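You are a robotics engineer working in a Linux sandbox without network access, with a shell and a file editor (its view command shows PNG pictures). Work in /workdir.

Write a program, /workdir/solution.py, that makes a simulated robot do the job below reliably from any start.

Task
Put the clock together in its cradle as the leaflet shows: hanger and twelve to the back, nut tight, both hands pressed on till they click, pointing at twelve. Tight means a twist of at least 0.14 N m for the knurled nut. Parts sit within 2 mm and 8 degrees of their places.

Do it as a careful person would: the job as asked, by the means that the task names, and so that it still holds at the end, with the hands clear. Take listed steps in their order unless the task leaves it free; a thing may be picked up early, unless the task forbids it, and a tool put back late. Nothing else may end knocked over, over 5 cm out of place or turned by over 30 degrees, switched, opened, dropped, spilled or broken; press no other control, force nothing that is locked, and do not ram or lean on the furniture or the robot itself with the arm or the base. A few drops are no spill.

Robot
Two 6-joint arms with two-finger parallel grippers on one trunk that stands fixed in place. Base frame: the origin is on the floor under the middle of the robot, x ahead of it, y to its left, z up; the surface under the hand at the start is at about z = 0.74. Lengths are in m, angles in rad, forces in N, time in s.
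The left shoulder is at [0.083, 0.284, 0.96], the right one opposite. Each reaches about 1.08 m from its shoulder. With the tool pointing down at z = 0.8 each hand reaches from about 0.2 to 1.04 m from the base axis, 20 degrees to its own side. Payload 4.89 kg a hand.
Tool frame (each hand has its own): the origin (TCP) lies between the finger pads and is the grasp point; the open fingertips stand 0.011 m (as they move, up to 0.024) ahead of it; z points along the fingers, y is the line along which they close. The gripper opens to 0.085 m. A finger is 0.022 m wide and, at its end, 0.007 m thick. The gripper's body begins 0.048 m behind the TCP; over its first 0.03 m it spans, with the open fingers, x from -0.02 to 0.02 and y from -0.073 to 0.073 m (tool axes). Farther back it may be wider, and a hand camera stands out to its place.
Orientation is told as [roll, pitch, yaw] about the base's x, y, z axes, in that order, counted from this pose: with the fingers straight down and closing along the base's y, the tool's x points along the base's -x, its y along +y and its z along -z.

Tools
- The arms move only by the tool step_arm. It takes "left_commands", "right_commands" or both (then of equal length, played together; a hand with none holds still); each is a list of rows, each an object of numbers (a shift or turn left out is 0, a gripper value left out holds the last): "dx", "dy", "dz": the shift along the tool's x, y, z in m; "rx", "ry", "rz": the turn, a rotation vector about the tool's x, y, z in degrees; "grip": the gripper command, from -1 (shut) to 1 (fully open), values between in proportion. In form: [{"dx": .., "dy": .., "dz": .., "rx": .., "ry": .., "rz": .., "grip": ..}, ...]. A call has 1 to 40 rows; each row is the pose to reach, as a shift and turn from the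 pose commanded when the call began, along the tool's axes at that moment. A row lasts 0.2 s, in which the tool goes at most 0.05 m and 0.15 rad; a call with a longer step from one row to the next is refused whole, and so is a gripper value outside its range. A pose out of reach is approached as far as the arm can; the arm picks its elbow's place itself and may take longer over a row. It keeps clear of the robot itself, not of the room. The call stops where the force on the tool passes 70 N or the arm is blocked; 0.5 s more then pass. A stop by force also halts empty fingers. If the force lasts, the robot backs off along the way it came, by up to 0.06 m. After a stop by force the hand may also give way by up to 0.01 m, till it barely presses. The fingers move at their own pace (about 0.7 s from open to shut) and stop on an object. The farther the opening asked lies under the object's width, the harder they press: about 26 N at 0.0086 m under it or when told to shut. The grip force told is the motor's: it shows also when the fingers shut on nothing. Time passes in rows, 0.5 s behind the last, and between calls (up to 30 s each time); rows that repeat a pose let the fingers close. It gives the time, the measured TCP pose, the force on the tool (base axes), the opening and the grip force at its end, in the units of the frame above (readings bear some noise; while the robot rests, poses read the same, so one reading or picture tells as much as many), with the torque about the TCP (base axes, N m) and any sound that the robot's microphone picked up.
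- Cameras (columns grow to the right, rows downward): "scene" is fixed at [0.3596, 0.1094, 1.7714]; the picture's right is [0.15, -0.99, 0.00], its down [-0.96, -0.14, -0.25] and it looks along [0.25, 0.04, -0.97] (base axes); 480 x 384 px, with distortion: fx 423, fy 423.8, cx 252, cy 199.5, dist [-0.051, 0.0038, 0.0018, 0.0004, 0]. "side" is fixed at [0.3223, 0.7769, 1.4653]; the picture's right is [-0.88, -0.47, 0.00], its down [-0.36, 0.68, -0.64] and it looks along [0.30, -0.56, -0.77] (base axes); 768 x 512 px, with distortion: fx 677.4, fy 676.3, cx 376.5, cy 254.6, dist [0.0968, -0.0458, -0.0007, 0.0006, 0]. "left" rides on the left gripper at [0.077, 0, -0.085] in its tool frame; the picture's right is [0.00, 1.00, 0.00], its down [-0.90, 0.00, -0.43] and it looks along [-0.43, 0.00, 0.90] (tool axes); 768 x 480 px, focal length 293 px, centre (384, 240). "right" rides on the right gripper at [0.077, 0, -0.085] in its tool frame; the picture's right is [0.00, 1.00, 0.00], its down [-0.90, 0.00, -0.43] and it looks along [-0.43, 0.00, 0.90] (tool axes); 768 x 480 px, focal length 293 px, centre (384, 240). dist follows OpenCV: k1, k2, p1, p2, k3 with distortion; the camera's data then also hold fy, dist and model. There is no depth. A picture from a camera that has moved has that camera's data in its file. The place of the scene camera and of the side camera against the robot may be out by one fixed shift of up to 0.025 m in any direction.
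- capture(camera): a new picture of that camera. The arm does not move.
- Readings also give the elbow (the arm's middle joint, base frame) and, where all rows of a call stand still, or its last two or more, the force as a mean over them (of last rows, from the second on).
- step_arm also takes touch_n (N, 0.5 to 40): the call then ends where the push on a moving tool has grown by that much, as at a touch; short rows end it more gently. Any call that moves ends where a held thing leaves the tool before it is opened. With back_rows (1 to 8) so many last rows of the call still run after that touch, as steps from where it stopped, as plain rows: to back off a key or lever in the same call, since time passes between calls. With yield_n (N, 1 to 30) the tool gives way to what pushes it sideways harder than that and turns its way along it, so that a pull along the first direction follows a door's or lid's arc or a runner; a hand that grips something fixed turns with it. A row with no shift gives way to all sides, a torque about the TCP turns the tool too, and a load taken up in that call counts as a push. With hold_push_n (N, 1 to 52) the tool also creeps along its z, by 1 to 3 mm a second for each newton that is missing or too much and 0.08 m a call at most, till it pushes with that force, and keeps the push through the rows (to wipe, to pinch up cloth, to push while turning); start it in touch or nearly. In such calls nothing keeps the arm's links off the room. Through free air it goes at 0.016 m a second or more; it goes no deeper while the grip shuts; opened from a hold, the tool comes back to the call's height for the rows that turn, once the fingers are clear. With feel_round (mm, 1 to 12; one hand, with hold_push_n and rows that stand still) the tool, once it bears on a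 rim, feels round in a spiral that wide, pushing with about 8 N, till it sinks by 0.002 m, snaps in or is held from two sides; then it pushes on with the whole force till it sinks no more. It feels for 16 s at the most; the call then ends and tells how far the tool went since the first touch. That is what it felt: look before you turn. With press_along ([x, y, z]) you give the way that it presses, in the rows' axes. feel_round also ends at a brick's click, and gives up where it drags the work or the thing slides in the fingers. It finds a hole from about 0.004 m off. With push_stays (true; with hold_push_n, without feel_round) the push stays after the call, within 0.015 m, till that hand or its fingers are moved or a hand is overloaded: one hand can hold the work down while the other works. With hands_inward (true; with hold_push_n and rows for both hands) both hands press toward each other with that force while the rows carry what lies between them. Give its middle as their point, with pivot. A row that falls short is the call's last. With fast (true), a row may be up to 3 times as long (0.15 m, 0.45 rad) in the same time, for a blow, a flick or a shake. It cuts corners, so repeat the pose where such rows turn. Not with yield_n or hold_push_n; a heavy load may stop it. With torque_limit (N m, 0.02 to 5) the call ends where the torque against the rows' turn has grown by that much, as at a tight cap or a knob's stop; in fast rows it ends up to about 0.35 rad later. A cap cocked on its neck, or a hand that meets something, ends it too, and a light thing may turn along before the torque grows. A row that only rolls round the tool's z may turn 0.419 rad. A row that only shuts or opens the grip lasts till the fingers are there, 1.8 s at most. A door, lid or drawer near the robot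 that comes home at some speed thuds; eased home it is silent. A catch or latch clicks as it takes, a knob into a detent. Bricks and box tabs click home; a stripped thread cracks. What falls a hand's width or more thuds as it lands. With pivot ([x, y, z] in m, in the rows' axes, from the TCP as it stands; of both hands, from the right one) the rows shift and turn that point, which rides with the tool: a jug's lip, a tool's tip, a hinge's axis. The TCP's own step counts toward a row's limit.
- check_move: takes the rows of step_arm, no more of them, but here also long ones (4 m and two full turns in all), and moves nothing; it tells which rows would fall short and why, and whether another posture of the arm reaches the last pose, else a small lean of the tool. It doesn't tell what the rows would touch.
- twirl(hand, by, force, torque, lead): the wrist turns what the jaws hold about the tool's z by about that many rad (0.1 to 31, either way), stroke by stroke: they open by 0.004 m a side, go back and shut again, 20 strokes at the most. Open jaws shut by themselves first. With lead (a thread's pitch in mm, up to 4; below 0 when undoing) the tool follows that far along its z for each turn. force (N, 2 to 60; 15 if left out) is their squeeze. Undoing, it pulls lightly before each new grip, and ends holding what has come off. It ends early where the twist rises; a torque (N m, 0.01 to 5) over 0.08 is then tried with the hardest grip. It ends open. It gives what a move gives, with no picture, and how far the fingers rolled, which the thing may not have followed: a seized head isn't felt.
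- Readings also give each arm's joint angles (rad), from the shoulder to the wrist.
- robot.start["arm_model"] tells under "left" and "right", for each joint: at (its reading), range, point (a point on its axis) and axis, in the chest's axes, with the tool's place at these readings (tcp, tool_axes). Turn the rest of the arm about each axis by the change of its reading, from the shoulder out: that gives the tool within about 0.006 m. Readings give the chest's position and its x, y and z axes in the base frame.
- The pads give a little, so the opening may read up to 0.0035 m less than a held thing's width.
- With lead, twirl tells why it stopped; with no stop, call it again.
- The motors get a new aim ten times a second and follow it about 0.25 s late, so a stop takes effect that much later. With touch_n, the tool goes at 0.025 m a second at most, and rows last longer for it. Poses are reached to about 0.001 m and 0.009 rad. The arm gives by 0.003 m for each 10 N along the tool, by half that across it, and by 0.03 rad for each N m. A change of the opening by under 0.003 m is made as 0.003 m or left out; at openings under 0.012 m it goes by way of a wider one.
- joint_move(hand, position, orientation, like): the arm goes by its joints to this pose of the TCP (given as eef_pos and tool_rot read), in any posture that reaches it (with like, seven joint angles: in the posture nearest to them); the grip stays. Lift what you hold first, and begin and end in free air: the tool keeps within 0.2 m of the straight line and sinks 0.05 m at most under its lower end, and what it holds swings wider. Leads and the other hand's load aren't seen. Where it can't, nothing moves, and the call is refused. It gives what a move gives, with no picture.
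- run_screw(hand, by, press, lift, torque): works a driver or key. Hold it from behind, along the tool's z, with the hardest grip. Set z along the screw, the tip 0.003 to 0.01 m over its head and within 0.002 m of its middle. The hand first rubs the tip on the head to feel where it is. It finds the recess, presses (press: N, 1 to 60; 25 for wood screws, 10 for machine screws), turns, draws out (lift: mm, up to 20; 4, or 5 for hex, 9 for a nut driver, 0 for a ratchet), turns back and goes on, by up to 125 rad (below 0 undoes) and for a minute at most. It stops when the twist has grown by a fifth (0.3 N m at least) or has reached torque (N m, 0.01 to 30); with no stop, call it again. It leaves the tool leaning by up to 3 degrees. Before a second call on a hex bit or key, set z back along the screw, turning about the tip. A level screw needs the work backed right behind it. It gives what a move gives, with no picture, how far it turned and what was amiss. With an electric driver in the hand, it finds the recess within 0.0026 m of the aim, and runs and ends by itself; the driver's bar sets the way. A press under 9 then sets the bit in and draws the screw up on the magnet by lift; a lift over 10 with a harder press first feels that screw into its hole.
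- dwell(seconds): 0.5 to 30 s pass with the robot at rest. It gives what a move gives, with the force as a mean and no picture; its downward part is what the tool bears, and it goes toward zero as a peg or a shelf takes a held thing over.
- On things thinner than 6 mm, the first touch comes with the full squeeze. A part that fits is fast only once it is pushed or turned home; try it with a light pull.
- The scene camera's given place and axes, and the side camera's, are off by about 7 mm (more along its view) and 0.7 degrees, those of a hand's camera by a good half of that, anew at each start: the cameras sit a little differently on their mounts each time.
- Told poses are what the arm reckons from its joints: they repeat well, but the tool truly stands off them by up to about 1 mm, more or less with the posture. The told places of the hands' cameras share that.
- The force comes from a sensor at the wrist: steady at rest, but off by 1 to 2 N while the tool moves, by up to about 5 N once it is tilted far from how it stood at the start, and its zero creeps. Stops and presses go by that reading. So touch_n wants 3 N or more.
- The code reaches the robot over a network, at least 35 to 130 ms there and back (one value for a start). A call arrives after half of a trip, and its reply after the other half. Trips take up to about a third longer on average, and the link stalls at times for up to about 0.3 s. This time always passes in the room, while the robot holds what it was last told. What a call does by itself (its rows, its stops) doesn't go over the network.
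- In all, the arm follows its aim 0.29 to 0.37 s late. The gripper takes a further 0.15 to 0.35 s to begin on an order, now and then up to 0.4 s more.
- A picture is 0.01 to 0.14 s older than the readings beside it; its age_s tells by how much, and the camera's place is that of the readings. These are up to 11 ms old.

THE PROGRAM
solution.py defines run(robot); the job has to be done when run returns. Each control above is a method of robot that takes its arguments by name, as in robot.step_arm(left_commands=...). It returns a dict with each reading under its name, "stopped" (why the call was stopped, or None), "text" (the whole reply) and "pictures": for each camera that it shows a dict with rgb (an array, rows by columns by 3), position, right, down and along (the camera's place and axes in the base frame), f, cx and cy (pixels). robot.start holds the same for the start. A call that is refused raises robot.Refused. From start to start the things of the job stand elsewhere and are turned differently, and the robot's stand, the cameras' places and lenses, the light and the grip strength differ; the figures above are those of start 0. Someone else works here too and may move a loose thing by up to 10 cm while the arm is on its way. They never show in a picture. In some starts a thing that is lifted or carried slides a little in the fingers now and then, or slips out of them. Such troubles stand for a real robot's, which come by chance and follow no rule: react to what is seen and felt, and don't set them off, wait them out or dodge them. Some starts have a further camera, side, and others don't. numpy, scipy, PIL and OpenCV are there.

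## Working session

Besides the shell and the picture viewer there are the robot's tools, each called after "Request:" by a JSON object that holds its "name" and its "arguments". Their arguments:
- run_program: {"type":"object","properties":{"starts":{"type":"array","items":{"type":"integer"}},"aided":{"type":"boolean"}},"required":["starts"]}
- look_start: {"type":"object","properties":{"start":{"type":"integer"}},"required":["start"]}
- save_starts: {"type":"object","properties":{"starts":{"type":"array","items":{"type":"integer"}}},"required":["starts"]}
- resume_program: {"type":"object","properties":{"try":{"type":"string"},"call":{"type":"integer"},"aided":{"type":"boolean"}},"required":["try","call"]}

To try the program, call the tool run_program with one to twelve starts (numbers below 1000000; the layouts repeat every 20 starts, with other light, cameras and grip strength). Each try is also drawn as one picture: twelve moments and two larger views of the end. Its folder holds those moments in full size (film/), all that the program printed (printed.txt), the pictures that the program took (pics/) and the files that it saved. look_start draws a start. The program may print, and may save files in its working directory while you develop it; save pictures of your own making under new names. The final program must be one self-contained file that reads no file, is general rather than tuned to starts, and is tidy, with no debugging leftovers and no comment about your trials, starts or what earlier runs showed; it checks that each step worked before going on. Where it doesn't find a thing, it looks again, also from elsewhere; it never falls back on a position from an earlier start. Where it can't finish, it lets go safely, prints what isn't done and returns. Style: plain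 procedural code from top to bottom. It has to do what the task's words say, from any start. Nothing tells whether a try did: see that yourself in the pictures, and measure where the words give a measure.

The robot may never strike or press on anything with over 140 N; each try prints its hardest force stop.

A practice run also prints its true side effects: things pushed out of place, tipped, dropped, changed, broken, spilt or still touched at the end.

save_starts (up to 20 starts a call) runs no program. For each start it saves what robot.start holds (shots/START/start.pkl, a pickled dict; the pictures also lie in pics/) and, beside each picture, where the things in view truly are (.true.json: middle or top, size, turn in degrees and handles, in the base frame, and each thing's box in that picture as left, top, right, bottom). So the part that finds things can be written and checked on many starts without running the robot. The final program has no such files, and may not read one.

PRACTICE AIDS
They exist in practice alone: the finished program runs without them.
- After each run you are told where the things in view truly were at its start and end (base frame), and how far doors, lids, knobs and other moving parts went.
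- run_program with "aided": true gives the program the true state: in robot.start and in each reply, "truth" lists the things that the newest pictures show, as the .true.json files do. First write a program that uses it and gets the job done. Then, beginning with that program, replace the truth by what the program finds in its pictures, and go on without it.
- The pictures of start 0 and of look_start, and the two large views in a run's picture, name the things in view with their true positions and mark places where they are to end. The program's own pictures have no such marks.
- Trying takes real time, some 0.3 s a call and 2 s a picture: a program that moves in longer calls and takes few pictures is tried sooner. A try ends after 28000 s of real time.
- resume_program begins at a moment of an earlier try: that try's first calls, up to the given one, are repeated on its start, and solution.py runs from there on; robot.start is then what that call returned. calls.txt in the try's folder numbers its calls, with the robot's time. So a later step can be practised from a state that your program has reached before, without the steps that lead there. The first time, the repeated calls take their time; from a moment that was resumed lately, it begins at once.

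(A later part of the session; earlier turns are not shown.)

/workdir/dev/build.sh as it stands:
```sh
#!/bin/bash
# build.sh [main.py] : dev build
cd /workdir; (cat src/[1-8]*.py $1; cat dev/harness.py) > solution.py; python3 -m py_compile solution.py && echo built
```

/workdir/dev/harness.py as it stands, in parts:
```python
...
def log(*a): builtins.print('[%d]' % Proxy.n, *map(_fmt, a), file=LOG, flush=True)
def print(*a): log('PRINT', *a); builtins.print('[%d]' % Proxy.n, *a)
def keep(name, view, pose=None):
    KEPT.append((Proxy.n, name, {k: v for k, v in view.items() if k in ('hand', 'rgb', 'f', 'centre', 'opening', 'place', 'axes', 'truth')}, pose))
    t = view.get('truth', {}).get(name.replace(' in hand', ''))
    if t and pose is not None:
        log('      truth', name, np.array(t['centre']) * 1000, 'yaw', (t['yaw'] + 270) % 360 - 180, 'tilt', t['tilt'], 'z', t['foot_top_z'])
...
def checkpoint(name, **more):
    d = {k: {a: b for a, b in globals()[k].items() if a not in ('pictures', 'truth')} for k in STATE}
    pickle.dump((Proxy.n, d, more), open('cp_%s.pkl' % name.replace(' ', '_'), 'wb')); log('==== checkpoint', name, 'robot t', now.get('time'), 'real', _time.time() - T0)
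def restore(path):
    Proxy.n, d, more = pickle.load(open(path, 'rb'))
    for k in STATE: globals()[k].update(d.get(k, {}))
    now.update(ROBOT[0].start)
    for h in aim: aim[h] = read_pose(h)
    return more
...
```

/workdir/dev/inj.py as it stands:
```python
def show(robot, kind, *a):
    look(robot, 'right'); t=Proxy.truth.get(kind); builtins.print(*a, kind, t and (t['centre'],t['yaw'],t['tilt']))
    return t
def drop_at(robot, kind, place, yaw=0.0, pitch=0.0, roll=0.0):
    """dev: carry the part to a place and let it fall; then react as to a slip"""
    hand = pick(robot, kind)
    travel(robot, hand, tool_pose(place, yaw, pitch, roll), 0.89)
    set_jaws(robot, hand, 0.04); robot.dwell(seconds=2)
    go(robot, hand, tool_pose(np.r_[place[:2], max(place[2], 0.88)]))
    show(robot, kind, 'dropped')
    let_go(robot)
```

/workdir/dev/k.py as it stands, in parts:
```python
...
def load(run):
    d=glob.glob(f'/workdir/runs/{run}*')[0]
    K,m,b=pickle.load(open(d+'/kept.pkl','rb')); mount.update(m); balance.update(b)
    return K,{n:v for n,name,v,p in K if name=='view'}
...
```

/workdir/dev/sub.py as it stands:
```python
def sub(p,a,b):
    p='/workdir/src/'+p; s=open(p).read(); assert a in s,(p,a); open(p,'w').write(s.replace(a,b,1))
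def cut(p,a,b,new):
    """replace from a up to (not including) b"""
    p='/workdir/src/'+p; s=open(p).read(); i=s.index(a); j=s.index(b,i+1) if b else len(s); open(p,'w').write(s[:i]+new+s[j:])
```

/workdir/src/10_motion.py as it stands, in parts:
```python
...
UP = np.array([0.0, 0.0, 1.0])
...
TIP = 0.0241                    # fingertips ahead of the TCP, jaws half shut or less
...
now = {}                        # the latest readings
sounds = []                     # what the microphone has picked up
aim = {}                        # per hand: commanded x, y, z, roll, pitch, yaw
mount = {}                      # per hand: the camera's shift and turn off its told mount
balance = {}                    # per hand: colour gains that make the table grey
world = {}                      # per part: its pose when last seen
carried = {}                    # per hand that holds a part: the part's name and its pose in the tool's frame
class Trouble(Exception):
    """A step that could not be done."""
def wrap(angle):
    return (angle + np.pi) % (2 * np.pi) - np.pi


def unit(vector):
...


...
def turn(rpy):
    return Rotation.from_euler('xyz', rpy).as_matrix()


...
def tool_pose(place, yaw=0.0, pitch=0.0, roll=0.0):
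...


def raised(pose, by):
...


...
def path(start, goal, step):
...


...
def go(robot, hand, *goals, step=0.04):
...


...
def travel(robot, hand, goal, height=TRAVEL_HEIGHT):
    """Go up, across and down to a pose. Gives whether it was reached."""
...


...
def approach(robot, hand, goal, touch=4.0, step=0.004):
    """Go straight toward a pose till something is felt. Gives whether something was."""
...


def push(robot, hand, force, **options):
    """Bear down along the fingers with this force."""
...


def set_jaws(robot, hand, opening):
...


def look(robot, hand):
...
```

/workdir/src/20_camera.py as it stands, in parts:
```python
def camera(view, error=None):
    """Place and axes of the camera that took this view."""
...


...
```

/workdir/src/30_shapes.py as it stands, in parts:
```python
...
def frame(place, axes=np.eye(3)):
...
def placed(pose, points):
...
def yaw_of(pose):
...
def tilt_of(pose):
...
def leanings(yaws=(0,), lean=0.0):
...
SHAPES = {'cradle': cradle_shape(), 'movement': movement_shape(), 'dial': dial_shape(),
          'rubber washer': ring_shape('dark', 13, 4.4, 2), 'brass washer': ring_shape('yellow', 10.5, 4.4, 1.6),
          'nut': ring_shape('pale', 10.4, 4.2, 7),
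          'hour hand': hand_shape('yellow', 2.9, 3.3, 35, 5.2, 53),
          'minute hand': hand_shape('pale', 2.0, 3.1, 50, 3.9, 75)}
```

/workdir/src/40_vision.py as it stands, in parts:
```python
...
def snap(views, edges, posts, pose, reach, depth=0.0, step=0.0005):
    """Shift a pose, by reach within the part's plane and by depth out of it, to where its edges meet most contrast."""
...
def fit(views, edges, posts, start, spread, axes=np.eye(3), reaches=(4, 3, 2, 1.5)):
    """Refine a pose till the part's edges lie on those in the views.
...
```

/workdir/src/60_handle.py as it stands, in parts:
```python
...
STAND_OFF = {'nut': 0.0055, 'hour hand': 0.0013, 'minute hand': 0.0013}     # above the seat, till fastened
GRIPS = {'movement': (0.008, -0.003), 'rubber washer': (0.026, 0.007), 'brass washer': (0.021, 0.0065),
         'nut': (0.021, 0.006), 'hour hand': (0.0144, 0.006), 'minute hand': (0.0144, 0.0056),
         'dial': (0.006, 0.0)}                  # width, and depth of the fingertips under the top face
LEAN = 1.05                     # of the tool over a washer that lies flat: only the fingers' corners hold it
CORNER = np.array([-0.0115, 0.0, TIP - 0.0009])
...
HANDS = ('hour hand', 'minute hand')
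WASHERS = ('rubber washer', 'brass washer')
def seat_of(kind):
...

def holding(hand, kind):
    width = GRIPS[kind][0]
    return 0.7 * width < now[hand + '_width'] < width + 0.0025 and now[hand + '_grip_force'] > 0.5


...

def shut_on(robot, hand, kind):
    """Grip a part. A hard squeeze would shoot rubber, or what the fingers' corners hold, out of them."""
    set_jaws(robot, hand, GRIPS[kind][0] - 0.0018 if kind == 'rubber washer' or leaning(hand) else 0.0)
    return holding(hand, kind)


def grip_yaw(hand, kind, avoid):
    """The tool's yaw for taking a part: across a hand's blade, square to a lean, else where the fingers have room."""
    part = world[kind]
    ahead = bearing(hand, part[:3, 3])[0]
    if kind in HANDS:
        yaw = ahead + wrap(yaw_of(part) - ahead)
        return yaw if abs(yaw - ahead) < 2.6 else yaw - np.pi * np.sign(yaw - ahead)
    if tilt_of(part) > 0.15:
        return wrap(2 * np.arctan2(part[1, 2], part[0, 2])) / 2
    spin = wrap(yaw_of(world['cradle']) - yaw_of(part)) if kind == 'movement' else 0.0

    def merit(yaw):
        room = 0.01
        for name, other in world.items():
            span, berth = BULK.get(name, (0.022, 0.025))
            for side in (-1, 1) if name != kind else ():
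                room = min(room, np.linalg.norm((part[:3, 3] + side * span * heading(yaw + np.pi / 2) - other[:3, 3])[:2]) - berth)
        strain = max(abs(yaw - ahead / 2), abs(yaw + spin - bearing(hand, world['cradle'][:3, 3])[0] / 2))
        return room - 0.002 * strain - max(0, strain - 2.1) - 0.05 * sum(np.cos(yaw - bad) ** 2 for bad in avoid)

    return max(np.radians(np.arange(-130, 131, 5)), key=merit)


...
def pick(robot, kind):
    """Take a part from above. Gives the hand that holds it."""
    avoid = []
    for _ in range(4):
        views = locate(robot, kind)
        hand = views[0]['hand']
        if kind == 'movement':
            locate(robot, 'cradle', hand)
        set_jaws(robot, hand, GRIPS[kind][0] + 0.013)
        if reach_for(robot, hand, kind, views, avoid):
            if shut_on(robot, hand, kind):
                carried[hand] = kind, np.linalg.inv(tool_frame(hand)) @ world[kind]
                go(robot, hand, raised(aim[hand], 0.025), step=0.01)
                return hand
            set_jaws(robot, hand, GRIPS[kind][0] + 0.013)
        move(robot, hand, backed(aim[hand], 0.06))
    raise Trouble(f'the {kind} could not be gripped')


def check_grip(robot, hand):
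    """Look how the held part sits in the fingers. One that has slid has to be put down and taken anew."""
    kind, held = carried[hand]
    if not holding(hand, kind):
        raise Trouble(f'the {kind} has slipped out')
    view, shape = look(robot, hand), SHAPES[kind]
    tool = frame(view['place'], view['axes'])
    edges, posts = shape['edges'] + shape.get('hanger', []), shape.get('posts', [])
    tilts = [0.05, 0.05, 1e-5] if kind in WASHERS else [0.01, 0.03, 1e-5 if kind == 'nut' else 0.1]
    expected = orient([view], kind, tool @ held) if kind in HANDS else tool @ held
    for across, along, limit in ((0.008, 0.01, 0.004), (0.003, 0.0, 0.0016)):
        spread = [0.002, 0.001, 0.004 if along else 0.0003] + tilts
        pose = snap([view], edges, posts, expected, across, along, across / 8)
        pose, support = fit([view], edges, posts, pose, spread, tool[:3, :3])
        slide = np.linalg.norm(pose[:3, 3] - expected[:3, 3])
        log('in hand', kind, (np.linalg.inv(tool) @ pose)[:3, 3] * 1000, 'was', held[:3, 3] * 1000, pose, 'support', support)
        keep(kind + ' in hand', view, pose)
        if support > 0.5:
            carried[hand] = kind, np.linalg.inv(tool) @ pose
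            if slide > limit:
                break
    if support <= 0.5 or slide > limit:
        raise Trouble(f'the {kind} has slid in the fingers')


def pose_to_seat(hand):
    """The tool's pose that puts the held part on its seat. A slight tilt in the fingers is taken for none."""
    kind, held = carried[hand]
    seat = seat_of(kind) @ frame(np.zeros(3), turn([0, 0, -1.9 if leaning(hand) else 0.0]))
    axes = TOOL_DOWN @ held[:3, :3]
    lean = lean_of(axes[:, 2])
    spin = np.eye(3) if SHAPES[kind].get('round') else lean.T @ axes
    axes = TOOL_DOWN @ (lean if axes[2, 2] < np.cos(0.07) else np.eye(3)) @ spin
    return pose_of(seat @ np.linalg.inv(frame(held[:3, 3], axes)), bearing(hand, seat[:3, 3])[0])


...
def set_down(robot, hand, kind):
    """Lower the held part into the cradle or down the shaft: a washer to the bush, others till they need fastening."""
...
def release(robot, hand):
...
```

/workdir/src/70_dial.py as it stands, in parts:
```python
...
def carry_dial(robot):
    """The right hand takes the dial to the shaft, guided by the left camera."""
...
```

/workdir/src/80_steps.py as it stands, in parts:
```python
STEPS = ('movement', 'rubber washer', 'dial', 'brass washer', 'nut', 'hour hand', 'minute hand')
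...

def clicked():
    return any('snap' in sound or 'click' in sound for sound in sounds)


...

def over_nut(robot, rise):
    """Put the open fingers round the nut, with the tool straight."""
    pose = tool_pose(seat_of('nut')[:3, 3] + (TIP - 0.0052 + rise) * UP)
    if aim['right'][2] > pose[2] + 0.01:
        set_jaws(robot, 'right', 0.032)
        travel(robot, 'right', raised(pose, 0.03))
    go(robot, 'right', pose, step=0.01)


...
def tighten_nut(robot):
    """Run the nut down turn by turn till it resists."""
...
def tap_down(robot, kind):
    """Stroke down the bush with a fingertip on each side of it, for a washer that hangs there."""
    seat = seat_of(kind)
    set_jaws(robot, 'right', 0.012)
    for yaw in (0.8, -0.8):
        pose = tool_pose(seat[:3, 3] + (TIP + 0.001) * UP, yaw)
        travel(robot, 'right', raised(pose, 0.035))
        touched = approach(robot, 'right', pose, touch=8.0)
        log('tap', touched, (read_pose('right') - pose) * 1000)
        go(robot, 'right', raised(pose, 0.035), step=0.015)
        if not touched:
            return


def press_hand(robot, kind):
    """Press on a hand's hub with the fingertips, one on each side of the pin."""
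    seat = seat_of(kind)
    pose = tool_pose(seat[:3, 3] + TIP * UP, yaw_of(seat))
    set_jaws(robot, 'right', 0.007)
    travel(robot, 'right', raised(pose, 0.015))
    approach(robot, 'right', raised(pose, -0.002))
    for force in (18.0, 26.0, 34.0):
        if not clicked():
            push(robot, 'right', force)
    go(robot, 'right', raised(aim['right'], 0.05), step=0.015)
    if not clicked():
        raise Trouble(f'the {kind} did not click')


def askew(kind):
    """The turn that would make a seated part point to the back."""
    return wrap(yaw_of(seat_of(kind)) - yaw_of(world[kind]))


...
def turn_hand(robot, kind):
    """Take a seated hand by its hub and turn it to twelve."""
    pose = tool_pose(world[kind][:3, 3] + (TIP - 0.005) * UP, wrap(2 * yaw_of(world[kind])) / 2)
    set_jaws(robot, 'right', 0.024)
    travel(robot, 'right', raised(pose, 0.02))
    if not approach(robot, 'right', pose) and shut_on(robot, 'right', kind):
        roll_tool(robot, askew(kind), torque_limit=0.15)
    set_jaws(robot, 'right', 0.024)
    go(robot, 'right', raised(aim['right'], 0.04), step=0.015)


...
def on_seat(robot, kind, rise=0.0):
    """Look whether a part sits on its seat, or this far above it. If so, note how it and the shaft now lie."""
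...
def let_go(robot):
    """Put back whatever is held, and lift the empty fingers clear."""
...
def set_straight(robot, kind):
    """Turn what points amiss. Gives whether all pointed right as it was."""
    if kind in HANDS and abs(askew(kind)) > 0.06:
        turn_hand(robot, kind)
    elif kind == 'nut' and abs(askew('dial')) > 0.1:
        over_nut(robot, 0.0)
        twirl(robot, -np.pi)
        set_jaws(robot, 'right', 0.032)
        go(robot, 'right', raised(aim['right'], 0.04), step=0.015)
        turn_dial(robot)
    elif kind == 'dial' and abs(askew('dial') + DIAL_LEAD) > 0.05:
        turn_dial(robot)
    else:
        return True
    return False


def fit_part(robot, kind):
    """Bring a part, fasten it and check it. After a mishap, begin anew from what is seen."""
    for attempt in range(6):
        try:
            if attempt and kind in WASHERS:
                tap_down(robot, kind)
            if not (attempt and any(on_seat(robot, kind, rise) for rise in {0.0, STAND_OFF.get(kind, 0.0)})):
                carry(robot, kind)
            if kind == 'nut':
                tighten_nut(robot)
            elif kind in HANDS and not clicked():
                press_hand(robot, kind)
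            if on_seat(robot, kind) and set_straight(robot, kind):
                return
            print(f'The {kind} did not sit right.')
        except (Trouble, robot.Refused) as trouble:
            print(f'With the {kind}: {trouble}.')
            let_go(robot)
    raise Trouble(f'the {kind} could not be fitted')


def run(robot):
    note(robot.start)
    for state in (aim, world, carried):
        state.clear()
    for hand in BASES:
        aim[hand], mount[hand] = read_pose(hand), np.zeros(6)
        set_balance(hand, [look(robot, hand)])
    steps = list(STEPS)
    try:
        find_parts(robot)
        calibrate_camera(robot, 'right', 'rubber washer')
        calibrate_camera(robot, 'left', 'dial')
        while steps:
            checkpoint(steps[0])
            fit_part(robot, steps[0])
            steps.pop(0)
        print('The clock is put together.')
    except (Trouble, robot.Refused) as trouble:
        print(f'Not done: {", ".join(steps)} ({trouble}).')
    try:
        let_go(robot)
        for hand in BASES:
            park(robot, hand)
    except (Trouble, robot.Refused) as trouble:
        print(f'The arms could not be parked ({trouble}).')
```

View /workdir/v/a.png

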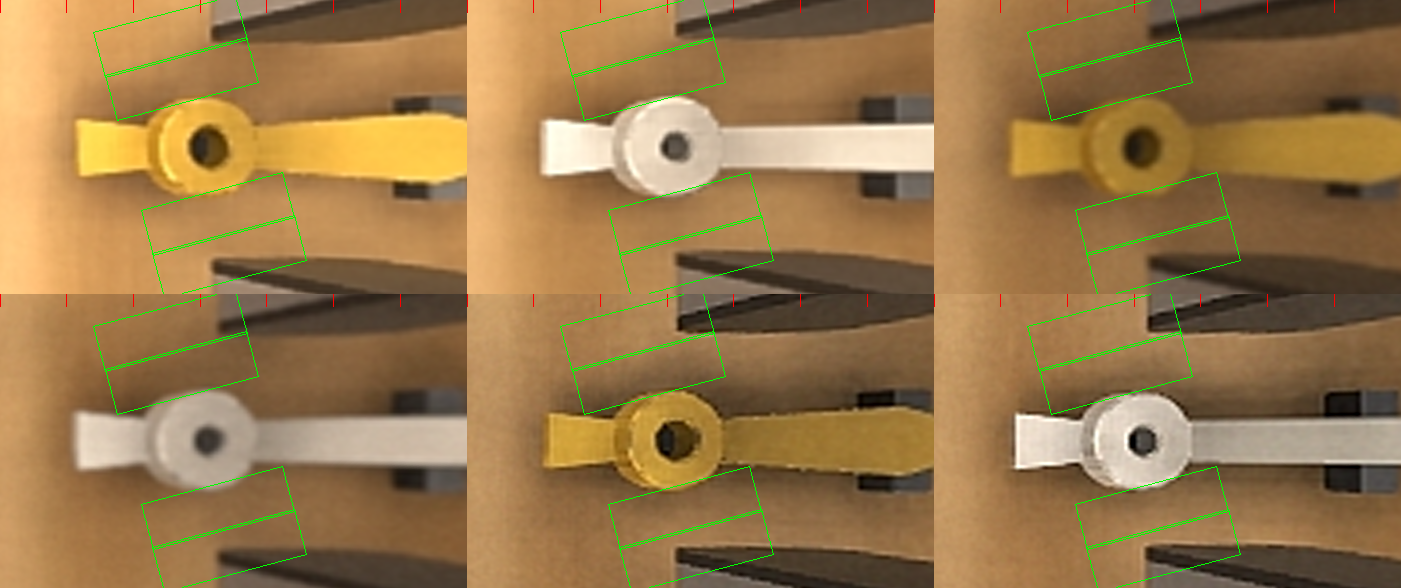

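```bash
cd /workdir && cat > dev/t30.py <<'E'
import sys; sys.path.insert(0,'dev')
from k import *
S=[]
for d in sorted(glob.glob('runs/02[01]*')+glob.glob('runs/03[45]*')):
    try: K,V=load(os.path.basename(d))
    except Exception as e: print(d,e); continue
    last={}; seen=set()
    for n,name,v,p in K:
        if name in SHAPES and p is not None and v['opening']<0.045: last[name]=np.linalg.inv(frame(v['place'],v['axes']))@p
        if name.endswith(' in hand') and n not in seen:
            seen.add(n); kind=name[:-8]
            if kind in last: S.append((os.path.basename(d),n,kind,v,last[kind],dict(mount),dict(balance)))
pickle.dump(S,open('v/inhand.pkl','wb')); print(len(S))
E
python3 dev/t30.py; cat > dev/t31.py <<'E'
import sys; sys.path.insert(0,'dev')
from k import *
from multiprocessing import Pool
S=pickle.load(open('v/inhand.pkl','rb'))
def one(s):
    run,n,kind,view,held,m,b=s; mount.update(m); balance.update(b)
    shape=SHAPES[kind]; tool=frame(view['place'],view['axes']); expected=tool@held
    edges, posts = shape['edges'] + shape.get('hanger', []), shape.get('posts', [])
    tilts = [0.05, 0.05, 1e-5] if kind in WASHERS else [0.01, 0.03, 1e-5 if kind == 'nut' else 0.1]
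    out=[]
    ray=unit(expected[:3,3]-camera(view)[0])
    for across, along in ((0.003, 0.0),(0.008, 0.01)):
        spread = [0.002, 0.001, 0.004 if along else 0.0003] + tilts
        pose = snap([view], edges, posts, expected, across, along, across / 8)
        pose, support = fit([view], edges, posts, pose, spread, tool[:3, :3])
        d=pose[:3,3]-expected[:3,3]
        out.append((support,np.linalg.norm(np.cross(d,ray))*1000,d@ray*1000,np.degrees(wrap(yaw_of(pose)-yaw_of(expected))),np.degrees(tilt_of(pose))))
    t=view.get('truth',{}).get(kind); tr=None
    if t:
        off={'movement':(0.011,0,0.007),'hour hand':(0.0185,0,-0.003),'minute hand':(0.0295,0,-0.003),'nut':(0,0,-.0035)}.get(kind,(0,0,-.001))
        tr=np.r_[tool[:3,:3].T@(np.array(t['centre'])-placed(expected,np.array(off)))*1000, np.degrees(wrap(np.radians(t['yaw']+90)-yaw_of(expected))) if not shape.get('round') else 0,t['tilt']]
    return run,n,kind,np.array(out),tr,view['opening']
with Pool(os.cpu_count()) as p: R=p.map(one,S)
pickle.dump(R,open('v/inhand_r.pkl','wb'))
np.set_printoptions(precision=1,suppress=True)
for kind in STEPS:
    Q=[r for r in R if r[2]==kind]
    if not Q: continue
    A=np.array([r[3] for r in Q]); print(kind,len(Q),'tight support pct',np.percentile(A[:,0,0],[0,5,50]).round(2).tolist(),'perp',np.percentile(A[:,0,1],[50,90,100]))
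    for run,n,kind,o,tr,w in Q:
        if o[0,0]<0.55 or o[0,1]>1.1 or o[1,1]>1.4 or (tr is not None and (np.linalg.norm(tr[:3])>2.5 or abs(tr[3])>3)):
            print('   ',run,n,'%.2f'%o[0,0],o[0,1:],'%.2f'%o[1,0],o[1,1:],'true',tr,'w%.1f'%(w*1000))
E
nproc; time python3 dev/t31.py
```

```text
304
2
movement 56 tight support pct [0.35, 0.42, 0.85] perp [0.4 1.2 2.7]
    021_start4 88 0.68 [ 1.9 -1.2  3.2  1.2] 0.85 [4.1 5.5 3.4 0.5] true [ 0.7 -0.5  6.4  3.1  1. ] w7.3
    021_start4 95 0.39 [1.5 0.3 1.9 1.8] 0.45 [1.2 8.2 2.7 0.9] true [0.2 1.  4.4 7.3 7. ] w7.7
    021_start4 97 0.43 [1.7 0.4 1.9 0.4] 0.45 [3.7 9.4 2.9 1.5] true [-0.3  0.8  3.8  7.2  7. ] w7.7
    021_start4 104 0.35 [ 2.7 -1.   2.6  0.7] 0.41 [4.1 4.3 2.2 0.7] true [0.9 0.2 4.4 8.4 0. ] w7.7
    021_start4 106 0.45 [ 2.6 -1.1  2.5  0.5] 0.46 [4.  4.4 2.4 0.7] true [0.6 0.5 4.9 8.4 0. ] w7.7
    021_start4 113 0.35 [ 2.6 -0.9  2.3  0.4] 0.37 [1.5 4.6 1.7 0.7] true [1.  0.5 3.9 7.8 0. ] w7.7
rubber washer 58 tight support pct [0.2, 0.42, 0.56] perp [0.6 2.  4.2]
    020_start0 112 0.45 [ 0.6  0.2 -0.   2.9] 0.47 [0.2 9.  0.  1. ] true [ 0.7 -0.3  0.   0.   0. ] w21.2
    020_start11 112 0.50 [ 0.7  0.5 -0.   2.3] 0.61 [0.5 8.9 0.  2.8] true [-0.2 -0.  -1.2  0.   5. ] w21.1
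    020_start11 114 0.38 [ 0.7  0.5 -0.   3.3] 0.48 [ 1.  10.8  0.   0.9] true [-0.4 -0.2 -0.8  0.   5. ] w20.8
    020_start14 110 0.47 [ 0.8  0.6 -0.   2.2] 0.56 [ 0.8  8.6 -0.   2.7] true [-0.3 -0.4 -2.4  0.   5. ] w21.3
    020_start14 112 0.42 [ 1.2  0.6 -0.   2.5] 0.50 [ 1.  11.5 -0.   2.9] true [-0.5  0.  -2.6  0.   6. ] w21.3
    020_start16 112 0.53 [0.7 0.6 0.  1.8] 0.60 [ 0.6  5.9 -0.   1.8] true [ 0.6  0.2 -1.   0.   2. ] w20.5
    020_start16 114 0.47 [ 1.2  0.9 -0.   4.6] 0.54 [ 0.9  9.7 -0.   1. ] true [ 0.6  0.6 -1.3  0.   2. ] w20.5
    020_start9 108 0.47 [0.7 0.3 0.  1.6] 0.54 [ 0.7  6.3 -0.   2.2] true [ 0.7  0.8 -1.6  0.   5. ] w20.0
    020_start9 111 0.44 [1.2 0.4 0.  2.5] 0.52 [ 0.8  9.7 -0.   1.6] true [ 0.4  0.7 -1.6  0.   5. ] w20.0
    021_start1 112 0.54 [ 0.4  0.1 -0.   2.3] 0.61 [ 0.4  8.6 -0.   2.3] true [ 1.  -0.6 -0.2  0.   2. ] w21.2
    021_start10 111 0.46 [0.7 0.5 0.  2.1] 0.54 [ 0.7  7.8 -0.   2.2] true [-0.3  0.2 -1.9  0.   4. ] w19.6
    021_start10 114 0.42 [ 1.2  0.5 -0.   1.9] 0.45 [ 1.  10.7 -0.   2.4] true [ 0.4  0.8 -2.3  0.   4. ] w19.6
    021_start12 113 0.54 [ 0.3 -0.1 -0.   2.5] 0.62 [ 0.5  6.7 -0.   1.6] true [ 0.6 -0.1 -1.3  0.   2. ] w21.8
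    021_start12 115 0.47 [ 0.3  0.3 -0.   2.7] 0.51 [ 0.3  8.2 -0.   1.7] true [-0.5  0.6 -0.8  0.   2. ] w21.8
    021_start18 112 0.54 [ 0.4  0.1 -0.   2.3] 0.61 [ 0.4  8.6 -0.   2.3] true [ 1.  -0.6 -0.2  0.   2. ] w21.2
    021_start3 111 0.54 [ 0.5  0.5 -0.   2. ] 0.65 [0.4 9.3 0.  2.6] true [ 0.8 -0.3 -1.7  0.   1. ] w20.9
    021_start3 113 0.54 [ 0.8  0.7 -0.   3.3] 0.68 [ 0.6 11.3  0.   2.3] true [-0.1  0.1 -0.8  0.   1. ] w20.9
    021_start4 172 0.51 [0.5 0.4 0.  1.1] 0.59 [ 0.4  6.1 -0.   3.4] true [ 1.  -0.1 -2.6  0.   5. ] w20.9
    021_start4 174 0.44 [1.  0.7 0.  3.2] 0.49 [ 0.7  7.6 -0.   2.4] true [ 0.5  0.5 -3.3  0.   5. ] w20.9
    021_start5 113 0.51 [ 0.2  0.2 -0.   1.5] 0.58 [ 0.1  5.1 -0.   1.2] true [ 0.9  0.4 -0.7  0.   2. ] w20.8
    021_start6 110 0.53 [ 0.2  0.2 -0.   2.1] 0.59 [ 0.2  8.7 -0.   3.2] true [ 0.3 -0.6 -0.4  0.   2. ] w20.7
    021_start7 116 0.52 [ 0.7  0.2 -0.   1.7] 0.61 [ 0.5 10.6 -0.   2.6] true [ 0.1 -0.3 -0.7  0.   1. ] w20.3
    021_start8 128 0.53 [ 0.3  0.2 -0.   1.6] 0.62 [ 0.2  8.  -0.   2.9] true [ 0.2 -0.2 -0.9  0.   3. ] w20.7
    021_start8 130 0.48 [ 0.3  0.3 -0.   2.4] 0.60 [0.3 8.7 0.  2.5] true [-0.1 -0.3 -0.2  0.   4. ] w20.7
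    021_start9 111 0.50 [0.6 0.  0.  2.5] 0.61 [0.6 8.8 0.  3. ] true [ 0.6 -0.6 -0.2  0.   4. ] w20.0
    021_start9 113 0.52 [3.8 2.6 0.  2.5] 0.55 [3.9 3.7 0.  3.1] true [-0.1  0.1 -6.4  0.   6. ] w19.5
    021_start9 120 0.64 [3.9 2.5 0.1 6.6] 0.68 [ 4.  -3.5 -0.1  4.7] true [ 0.2 -0.6 -7.4  0.   5. ] w24.8
    021_start9 122 0.20 [3.5 1.8 0.1 6.1] 0.72 [ 4.  -3.3 -0.1  6.6] true [ 0.4 -0.7 -7.1  0.   7. ] w24.8
    021_start9 129 0.61 [ 4.2  2.7 -0.   2.9] 0.69 [ 4.  -3.6 -0.   7.1] true [ 0.3 -0.1 -7.2  0.   7. ] w24.8
    021_start9 131 0.64 [ 3.9  2.5 -0.   3.5] 0.70 [ 4.  -3.8 -0.   7.3] true [ 0.1 -0.2 -7.4  0.   7. ] w24.8
    034_start5 134 0.78 [2.  0.6 1.  2.8] 0.85 [1.9 3.8 2.1 2.1] true [ 1.1 -0.1  1.5  0.   4. ] w24.4
    034_start5 136 0.72 [2.  0.6 1.6 1.2] 0.74 [1.9 4.7 0.5 2.9] true [ 0.5 -0.3  1.5  0.   3. ] w24.4
    035_start13 177 0.72 [ 1.2  0.8 -0.   2.2] 0.74 [1.1 3.4 0.  0.7] true [-0.5 -0.3 -0.9  0.   1. ] w24.8
brass washer 48 tight support pct [0.58, 0.69, 0.78] perp [0.4 0.6 0.9]
nut 48 tight support pct [0.55, 0.63, 0.73] perp [0.4 0.6 0.9]
hour hand 52 tight support pct [0.43, 0.69, 0.77] perp [0.3 0.7 1.1]
    035_start15 310 0.43 [0.3 0.1 0.6 1.2] 0.43 [11.2 -0.3 -1.   0.2] true [-0.1  2.4 -0.3  7.1  1. ] w14.4
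    035_start22 285 0.48 [ 0.6 -0.3  0.7  1.3] 0.41 [8.9 5.  0.8 1. ] true [ 0.7  4.3  0.3 11.9  1. ] w14.1
minute hand 42 tight support pct [0.49, 0.66, 0.76] perp [0.4 1.  1.3]
    021_start1 288 0.49 [1.3 0.9 0.1 0.6] 0.49 [ 1.2 -2.1 -0.1  0.1] true [  0.5  -8.2  -0.8 -15.6   1. ] w14.0
    021_start10 290 0.73 [ 1.  -0.1  1.3  0.1] 0.73 [ 1.  -0.2  1.3  0.1] true [ 0.4  1.6 -2.1  1.1  3. ] w14.4
    021_start10 292 0.66 [ 1.  -0.1  1.4  0.1] 0.65 [1.  0.1 1.4 0.1] true [-0.3  1.7 -2.3  1.8  3. ] w14.4
    021_start18 288 0.49 [1.3 0.9 0.1 0.6] 0.49 [ 1.2 -2.1 -0.1  0.1] true [  0.5  -8.2  -0.8 -15.6   1. ] w14.0
real	0m12.540s
user	0m22.193s
sys	0m2.047s
```

```bash
cd /workdir && sed -n '/checkpoint movement/,/checkpoint rubber/p' runs/035_start17/log.txt | cut -c1-200; awk '$1>=82 && $1<=92 || $1>=112 && $1<=122' runs/035_start17/trace.txt | cut -c1-200; sed -n '/checkpoint nut/,/checkpoint hour/p' runs/035_start15/log.txt | cut -c1-200
```

```text
[68] ==== checkpoint movement robot t 108.300 real 137.225
[75] locate movement [615.5 181.4 756.2] yaw -1.5 tilt 0.0
[79] locate cradle [735.1  69.7 803.6] yaw -0.0 tilt 0.0
[83] low look [615.5 181.3 756.1] yaw -1.5 tilt 0.0 0.825 yaw 20.000 lean 0.000
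[83]       truth movement [626. 181. 763.] yaw -1.000 tilt 0 z [0.74, 0.786]
[85] at depth [ 0.1  0.3  0.1 -3.   3.   2.9] 0.825
[85]       truth movement [626. 181. 763.] yaw -1.000 tilt 0 z [0.74, 0.786]
[88] in hand movement [-0.1 -0.1 27.1] was [ 0.1 -0.2 27.2] [615.7 181.4 780.9] yaw -1.5 tilt 0.6 support 0.881
[88]       truth movement in hand [626. 182. 788.] yaw -1.000 tilt 0 z [0.765, 0.812]
[88] in hand movement [-0.1 -0.1 27.2] was [ 0.1 -0.2 27.2] [615.8 181.4 780.8] yaw -1.5 tilt 0.6 support 0.873
[88]       truth movement in hand [626. 182. 788.] yaw -1.000 tilt 0 z [0.765, 0.812]
[89]     89 step_arm r t152 p[682.9 117.6 875.5] r[ 0.1  0.1 20.8] F[-0.1  0.8  0.3] w0.0 g18  | stopped in row 5 (right hand): the held thing left the tool; the commanded pose is now the measured one
[89] PRINT With the movement: the right arm stopped: stopped in row 5 (right hand): the held thing left the tool; the commanded pose is now the measured one.
[99] on seat movement [736.6  69.7 815.7] yaw 179.7 tilt 0.0 off [ 1.5  0.  -2.4] support 0.220 colour -0.576
[99]       truth movement [618. 185. 763.] yaw 6.000 tilt 0 z [0.74, 0.786]
[103] locate movement [607.4 184.3 755.9] yaw 5.4 tilt 0.0
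[107] locate movement [607.2 183.9 755.7] yaw 5.5 tilt 0.0
[111] locate cradle [735.1  69.6 803.6] yaw -0.1 tilt 0.0
[115] low look [607.2 184.1 756. ] yaw 5.4 tilt 0.0 0.816 yaw 25.000 lean 0.000
[115]       truth movement [618. 185. 763.] yaw 6.000 tilt 0 z [0.74, 0.786]
[117] at depth [ 0.4  0.1  0.3 -1.   2.   1.7] 0.828
[117]       truth movement [618. 185. 763.] yaw 6.000 tilt 0 z [0.74, 0.786]
[119] PRINT With the movement: the movement has slipped out.
[123]     123 step_arm r t204 p[607.4 184.1 920. ] r[-0.1  0.1 25.1] F[-0.1  0.   0.1] w50.5 g0  | heard: thud
[129] on seat movement [736.6  69.5 815.7] yaw 179.6 tilt 0.0 off [ 1.5 -0.2 -2.4] support 0.223 colour -0.579
[129]       truth movement [617. 186. 763.] yaw 11.000 tilt 0 z [0.74, 0.786]
[133] locate movement [606.8 183.7 755.9] yaw 10.9 tilt 0.0
[137] locate cradle [735.2  69.8 803.4] yaw -0.2 tilt 0.0
[141] low look [606.9 183.6 755.9] yaw 10.8 tilt 0.0 0.799 yaw 25.000 lean 0.000
[141]       truth movement [617. 186. 763.] yaw 11.000 tilt 0 z [0.74, 0.786]
[143] at depth [ 0.6 -0.1 -0.2 -5.   0.   1.7] 0.874
[143]       truth movement [617. 186. 763.] yaw 11.000 tilt 0 z [0.74, 0.786]
[146] in hand movement [ 0.1 -0.1 26.9] was [ 0.4  0.1 26.9] [607.2 183.4 780.7] yaw 10.7 tilt 0.8 support 0.906
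[146]       truth movement in hand [618. 186. 788.] yaw 11.000 tilt 0 z [0.765, 0.812]
[146] in hand movement [ 0.1 -0.1 26.9] was [ 0.4  0.1 26.9] [607.2 183.4 780.7] yaw 10.7 tilt 0.8 support 0.910
[146]       truth movement in hand [618. 186. 788.] yaw 11.000 tilt 0 z [0.765, 0.812]
[148] in hand movement [ 0.1 -0.1 26.9] was [ 0.1 -0.1 26.9] [735.6  69.9 848.3] yaw -0.3 tilt 0.2 support 0.795
[148]       truth movement in hand [746.  70. 856.] yaw 0.000 tilt 0 z [0.832, 0.879]
[148] in hand movement [ 0.1 -0.1 26.9] was [ 0.1 -0.1 26.9] [735.6  69.9 848.3] yaw -0.3 tilt 0.2 support 0.795
[148]       truth movement in hand [746.  70. 856.] yaw 0.000 tilt 0 z [0.832, 0.879]
[150] lowered [-0.2  0.   0.   0.   0.  -3. ]
[159] on seat movement [735.1  69.8 817.7] yaw -0.5 tilt 0.0 off [-0.2 -0.1 -0.2] support 0.752 colour 0.954
[159]       truth movement [746.  70. 825.] yaw 0.000 tilt 0 z [0.802, 0.848]
[159] shaft [734.6  69.8 817.7] yaw -0.5 tilt 0.0
[159] ==== checkpoint rubber washer robot t 260.100 real 295.432
82 step_arm r t143 p[615.5 181.5 820.4] r[-0.2  0.2 20.2] F[-0.7  0.5  0.1] w21.5 g0 {'touch_n': 4.0} | 
84 step_arm r t146 p[615.6 181.6 783.3] r[-0.2  0.2 20.2] F[-0.4  0.   0.6] w21.5 g0 {'touch_n': 4.0} | 
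86 step_arm r t148 p[615.6 181.6 783.3] r[-0.2  0.2 20.2] F[-0.3 -0.1  0.4] w7.5 g23  | 
87 step_arm r t150 p[615.7 181.6 808. ] r[-0.2  0.2 20.2] F[-0.1  0.4 -1.3] w7.5 g23  | 
89 step_arm r t152 p[682.9 117.6 875.5] r[ 0.1  0.1 20.8] F[-0.1  0.8  0.3] w0.0 g18  | stopped in row 5 (right hand): the held thing left the tool; the commanded pose is now the measured one
90 step_arm r t152 p[683.1 117.4 875.3] r[-0.1  0.  20.8] F[-0.5  1.3 -0.1] w0.0 g20  | 
91 step_arm l t154 p[ 399.   659.9 1059.2] r[-0.1  0.1  0.1] F[-0.8 -1.1  0.1] w85.3 g0  | 
92 step_arm r t155 p[682.9 117.3 919.8] r[-0.1  0.  20.8] F[-0.2  0.4  0.1] w0.0 g18  | 
112 step_arm r t186 p[734.8  69.9 913.3] r[ 0.1 -0.2 57.2] F[-0.2  0.3 -0.1] w21.2 g0  | 
113 step_arm r t188 p[607.2 183.9 890.6] r[-0.1  0.1 25.1] F[0.3 0.8 0.3] w21.2 g0  | 
114 step_arm r t192 p[607.6 184.3 820.1] r[-0.1  0.1 25.1] F[-0.2  0.1  0.5] w21.2 g0 {'touch_n': 4.0} | 
116 step_arm r t195 p[607.6 184.2 783.4] r[-0.1  0.1 25.1] F[0.5 0.4 0.5] w21.2 g0 {'touch_n': 4.0} | 
118 step_arm r t197 p[607.6 184.2 783.5] r[-0.1  0.1 25.1] F[0.6 0.2 0.4] w7.5 g23  | 
119 step_arm r t198 p[607.3 184.  807.8] r[-0.1  0.1 25.1] F[0.  0.3 0.1] w3.2 g18  | 
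120 step_arm r t199 p[607.3 184.  807.8] r[-0.1  0.2 25.1] F[-0.4  0.4 -0.1] w3.2 g18  | 
121 step_arm l t200 p[ 399.3  659.8 1059.1] r[-0.1  0.1  0.1] F[-0.8 -0.4 -0.1] w85.3 g0  | 
122 step_arm r t202 p[607.3 184.  920.1] r[-0.1  0.1 25.1] F[-0.1  0.2 -0.8] w3.2 g18  | 
[220] ==== checkpoint nut robot t 374.400 real 453.239
[221] miss right [ 0.9 -0.1 -1.4  2.  -2.   2. ]
[225] locate nut [ 622.1 -355.   747.6] yaw 0.0 tilt 0.0
[229] low look [ 622.1 -355.   747.3] yaw 0.0 tilt 0.0 0.730 yaw 10.000 lean 0.000
[229]       truth nut [ 622. -355.  744.] yaw 177.000 tilt 0 z [0.74, 0.747]
[231] at depth [-0.1 -0.3 -0.3  2.  -2.  -5.5] 0.730
[231]       truth nut [ 622. -355.  744.] yaw 177.000 tilt 0 z [0.74, 0.747]
[233]     233 step_arm r t399 p[ 622.  -355.   790.6] r[-0.2  0.1 10.1] F[ 0.2  0.6 -0.5] w0.0 g20  | stopped in row 5 (right hand): the held thing left the tool; the commanded pose is now the measure
[233] PRINT With the nut: the right arm stopped: stopped in row 5 (right hand): the held thing left the tool; the commanded pose is now the measured one.
[243] on seat nut [685.2 119.9 828. ] yaw -0.1 tilt 0.0 off [ 0.2  0.2 -7.1] support 0.602 colour -0.481
[243]       truth nut [ 622. -356.  744.] yaw 173.000 tilt 0 z [0.74, 0.747]
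[250] on seat nut [683.7 122.1 835.7] yaw 1.4 tilt 19.9 off [-1.3  2.4 -5. ] support 0.441 colour -0.223
[250]       truth nut [ 622. -356.  744.] yaw 173.000 tilt 0 z [0.74, 0.747]
[254] locate nut [ 622.8 -355.9  747.4] yaw -0.0 tilt 0.0
[258] low look [ 622.8 -355.9  747.5] yaw 0.0 tilt 0.0 0.761 yaw 10.000 lean 0.000
[258]       truth nut [ 622. -356.  744.] yaw 173.000 tilt 0 z [0.74, 0.747]
[260] at depth [ 0.1 -0.1  0.5  1.   0.   0.5] 0.745
[260]       truth nut [ 622. -356.  744.] yaw 173.000 tilt 0 z [0.74, 0.747]
[263] in hand nut [ 0.3 -0.  18.4] was [ 0.1  0.1 18.5] [ 622.5 -355.6  772.2] yaw 0.1 tilt 1.0 support 0.777
[263]       truth nut in hand [ 622. -356.  768.] yaw 173.000 tilt 0 z [0.765, 0.772]
[263] in hand nut [ 0.2 -0.  18.5] was [ 0.1  0.1 18.5] [ 622.6 -355.6  772.1] yaw 0.1 tilt 1.1 support 0.774
[263]       truth nut in hand [ 622. -356.  768.] yaw 173.000 tilt 0 z [0.765, 0.772]
[266] in hand nut [ 0.6 -0.1 17.9] was [ 0.2 -0.  18.5] [684.7 119.7 868.2] yaw -10.0 tilt 1.4 support 0.752
[266]       truth nut in hand [685. 120. 863.] yaw 163.000 tilt 0 z [0.86, 0.867]
[266] in hand nut [ 0.3 -0.1 18.4] was [ 0.2 -0.  18.5] [685.1 119.7 867.7] yaw -10.0 tilt 1.7 support 0.747
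[266]       truth nut in hand [685. 120. 863.] yaw 163.000 tilt 0 z [0.86, 0.867]
[268] lowered [ 0.2 -0.1  0.7  4.   2.   2.1]
[286]     286 twirl r t661 p[685.  120.  853.7] r[  0.2   0.  -21.4] F[0.8 0.4 0.4] w31.6 g0 {'by': 6.283185307179586, 'force': 15, 'torque': 0.2, 'lead': 1.0} | fingers rolled: 0.14 strokes: 2 stoppe
[294] on seat nut [685.2 120.1 835.2] yaw -0.1 tilt 0.0 off [0.2 0.4 0.1] support 0.716 colour 0.769
[294]       truth nut [685. 120. 831.] yaw 152.000 tilt 0 z [0.827, 0.835]
[294] dial [684.5 120.1 827. ] yaw -0.7 tilt 0.0
[294] shaft [685.3 120.  818.6] yaw -0.1 tilt 0.0
[294] ==== checkpoint hour hand robot t 672.100 real 1184.268
```

```bash
cd /workdir
PYTHONPATH=dev python3 - <<'E'
from sub import *
cut('60_handle.py','def check_grip','def pose_to_seat','''def seen_in_hand(view, kind, start, across, along):
    """Fit a held part to the view, searching so far across the fingers and along them."""
    shape = SHAPES[kind]
    edges, posts = shape['edges'] + shape.get('hanger', []), shape.get('posts', [])
    tilts = [0.05, 0.05, 1e-5] if kind in WASHERS else [0.01, 0.03, 1e-5 if kind == 'nut' else 0.1]
    pose = snap([view], edges, posts, start, across, along, across / 8)
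    return fit([view], edges, posts, pose, [0.002, 0.001, 0.004 if along else 0.0003] + tilts, view['axes'])


def check_grip(robot, hand):
    """Look how the held part sits in the fingers. One that has slid has to be put down and taken anew."""
    kind, held = carried[hand]
    if not holding(hand, kind):
        raise Trouble(f'the {kind} has slipped out')
    view = look(robot, hand)
    tool = frame(view['place'], view['axes'])
    expected = tool @ held
    starts = [expected @ frame(np.zeros(3), spin) for spin in leanings(range(-30, 31, 5) if kind in HANDS else [0])]
    near = max((seen_in_hand(view, kind, start, 0.003, 0.0) for start in starts), key=lambda found: found[1])
    far = seen_in_hand(view, kind, near[0], 0.008, 0.01)
    pose, support = max(near, far, key=lambda found: found[1])
    slide = np.linalg.norm(np.cross(pose[:3, 3] - expected[:3, 3], unit(expected[:3, 3] - camera(view)[0])))
    log('in hand', kind, (np.linalg.inv(tool) @ near[0])[:3, 3] * 1000, 'was', held[:3, 3] * 1000, near[0], 'support', near[1], far[1], 'slide', slide * 1000)
    keep(kind + ' in hand', view, near[0])
    if support < 0.4:
        raise Trouble(f'the {kind} is not seen in the fingers')
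    carried[hand] = kind, np.linalg.inv(tool) @ (pose if slide > 0.0018 else near[0])
    if slide > 0.0018:
        raise Trouble(f'the {kind} has slid in the fingers')


''')
sub('60_handle.py',"LEAN = 1.05 ","HUB_FLATS = 0.25                # the hands' hubs have facets: square to the blade, the fingers would meet two corners\nLEAN = 1.05 ")
sub('60_handle.py',"yaw = ahead + wrap(yaw_of(part) - ahead)","yaw = ahead + wrap(yaw_of(part) + HUB_FLATS - ahead)")
sub('60_handle.py','''def holding(hand, kind):
    width = GRIPS[kind][0]
    return 0.7 * width < now[hand + '_width'] < width + 0.0025 and now[hand + '_grip_force'] > 0.5
''','''def loaded(hand):
    """Whether the fingers press on something."""
    return now[hand + '_width'] > 0.0008 and now[hand + '_grip_force'] > 0.5


def holding(hand, kind):
    width = GRIPS[kind][0]
    return loaded(hand) and 0.7 * width < now[hand + '_width'] < width + 0.0025
''')
cut('80_steps.py','def clicked','def over_nut','''def clicked(kind):
    """Whether this hand, and any under it, have clicked on and not popped off again."""
    heard = ' '.join(sounds)
    return heard.count('snap') + heard.count('click') - heard.count('pop') > HANDS.index(kind)


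def carry(robot, kind):
    """Take a part from wherever it lies to the cradle, and leave it there."""
    if kind == 'dial':
        return carry_dial(robot)
    hand = pick(robot, kind)
    set_down(robot, hand, kind)
    world[kind] = seat_of(kind)
    release(robot, hand)


''')
sub('80_steps.py','''for a washer that hangs there."""''','''so that no washer hangs there."""''')
cut('80_steps.py','def press_hand','def askew','''def press_hand(robot, kind):
    """Press on a hand's hub with the fingertips, one on each side of the pin, till it clicks."""
    seat = seat_of(kind)
    pose = tool_pose(seat[:3, 3] + TIP * UP, yaw_of(seat))
    set_jaws(robot, 'right', 0.008)
    travel(robot, 'right', raised(pose, 0.015))
    approach(robot, 'right', raised(pose, -0.002))
    for force in (18.0, 26.0, 34.0):
        if not clicked(kind):
            push(robot, 'right', force)
    go(robot, 'right', raised(aim['right'], 0.05), step=0.015)
    if not clicked(kind):
        raise Trouble(f'the {kind} did not click')


''')
sub('80_steps.py',"wrap(2 * yaw_of(world[kind])) / 2)","wrap(2 * yaw_of(world[kind])) / 2 + HUB_FLATS)")
sub('80_steps.py',"        if shut_on(robot, hand, kind):\n            back","        shut_on(robot, hand, kind)\n        if loaded(hand):\n            back")
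sub('80_steps.py',"if kind in HANDS and abs(askew(kind)) > 0.06:","if kind in HANDS and abs(askew(kind)) + abs(askew('dial')) / 2 > 0.1:")
cut('80_steps.py','def fit_part','def run(','''def fit_part(robot, kind):
    """Bring a part, fasten it and check it. After a mishap, begin anew from what is seen."""
    if kind not in HANDS[1:]:
        sounds.clear()
    for attempt in range(6):
        try:
            if not (attempt and any(on_seat(robot, kind, rise) for rise in {0.0, STAND_OFF.get(kind, 0.0)})):
                carry(robot, kind)
            if kind in WASHERS:
                tap_down(robot, kind)
            elif kind == 'nut':
                tighten_nut(robot)
            elif kind in HANDS and not clicked(kind):
                press_hand(robot, kind)
            if on_seat(robot, kind) and set_straight(robot, kind):
                return
            print(f'The {kind} did not sit right.')
        except (Trouble, robot.Refused) as trouble:
            print(f'With the {kind}: {trouble}.')
            let_go(robot)
    raise Trouble(f'the {kind} could not be fitted')


''')
E
cat > dev/r1.py <<'E'
def main(robot):
    restore('/workdir/runs/035_start15/cp_hour_hand.pkl')
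    fit_part(robot, 'hour hand'); show(robot, 'hour hand')
    checkpoint('minute hand')
    fit_part(robot, 'minute hand'); show(robot, 'minute hand')
    for kind in HANDS[1:]:
        keepdial = world['dial'].copy(); world['dial'] = keepdial @ frame(np.zeros(3), turn([0, 0, 0.5]))
        turn_hand(robot, kind); show(robot, kind, 'turned', clicked(kind))
        world['dial'] = keepdial
        on_seat(robot, kind); set_straight(robot, kind); show(robot, kind, 'back', clicked(kind))
E
dev/build.sh "dev/inj.py dev/r1.py"; sed -n 290,298p runs/035_start15/calls.txt | cut -c1-100
```

```text
built
290 666.6 s capture
291 669.3 s step_arm
292 669.4 s capture
293 672.1 s step_arm
294 672.2 s capture
295 675.3 s step_arm
296 675.4 s capture
297 679.5 s step_arm
298 679.6 s capture
```

Request:
{"name": "resume_program", "arguments": {"try": "035_start15", "call": 294, "aided": true}}

```text
start 15: the program ran to its end; ended at 814 s after 89 calls; force stops 0; side effects: none; picture: runs/036_start15/film.png
truly, at the start (base frame, m): clock movement middle [0.743, 0.03, 0.763], turned -95.0 degrees; rubber washer middle [0.557, -0.087, 0.756], turned -101.0 degrees; poured clock face middle [0.606, 0.312, 0.818], turned -41.0 degrees; brass washer middle [0.547, -0.141, 0.756], turned -101.0 degrees; knurled nut middle [0.622, -0.355, 0.744], turned 87.0 degrees; hour hand middle [0.659, -0.133, 0.758], turned -101.0 degrees; minute hand middle [0.658, -0.194, 0.758], turned -101.0 degrees; dial rest middle [0.606, 0.312, 0.777], turned -69.0 degrees; clock parts board middle [0.613, -0.154, 0.747], turned -101.0 degrees; leaflet middle [0.922, 0.004, 0.873], turned -91.0 degrees
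truly, at the end (base frame, m): clock movement middle [0.696, 0.119, 0.825], turned -92.0 degrees; rubber washer middle [0.685, 0.119, 0.819], turned -124.0 degrees; poured clock face middle [0.685, 0.12, 0.823], turned -94.0 degrees; brass washer middle [0.685, 0.12, 0.827], turned -129.0 degrees; knurled nut middle [0.685, 0.12, 0.831], turned 59.0 degrees; hour hand middle [0.703, 0.119, 0.839], turned -93.0 degrees; minute hand middle [0.714, 0.12, 0.846], turned -90.0 degrees; dial rest middle [0.606, 0.312, 0.777], turned -69.0 degrees; leaflet middle [0.922, 0.004, 0.873], turned -91.0 degrees; clock parts board middle [0.613, -0.154, 0.747], turned -101.0 degrees
hour hand ([0.703, 0.12, 0.839], -90.0, 0)
minute hand ([0.715, 0.12, 0.846], -90.0, 0)
turned True minute hand ([0.714, 0.127, 0.845], -76.0, 0)
back True minute hand ([0.714, 0.12, 0.846], -90.0, 0)
```

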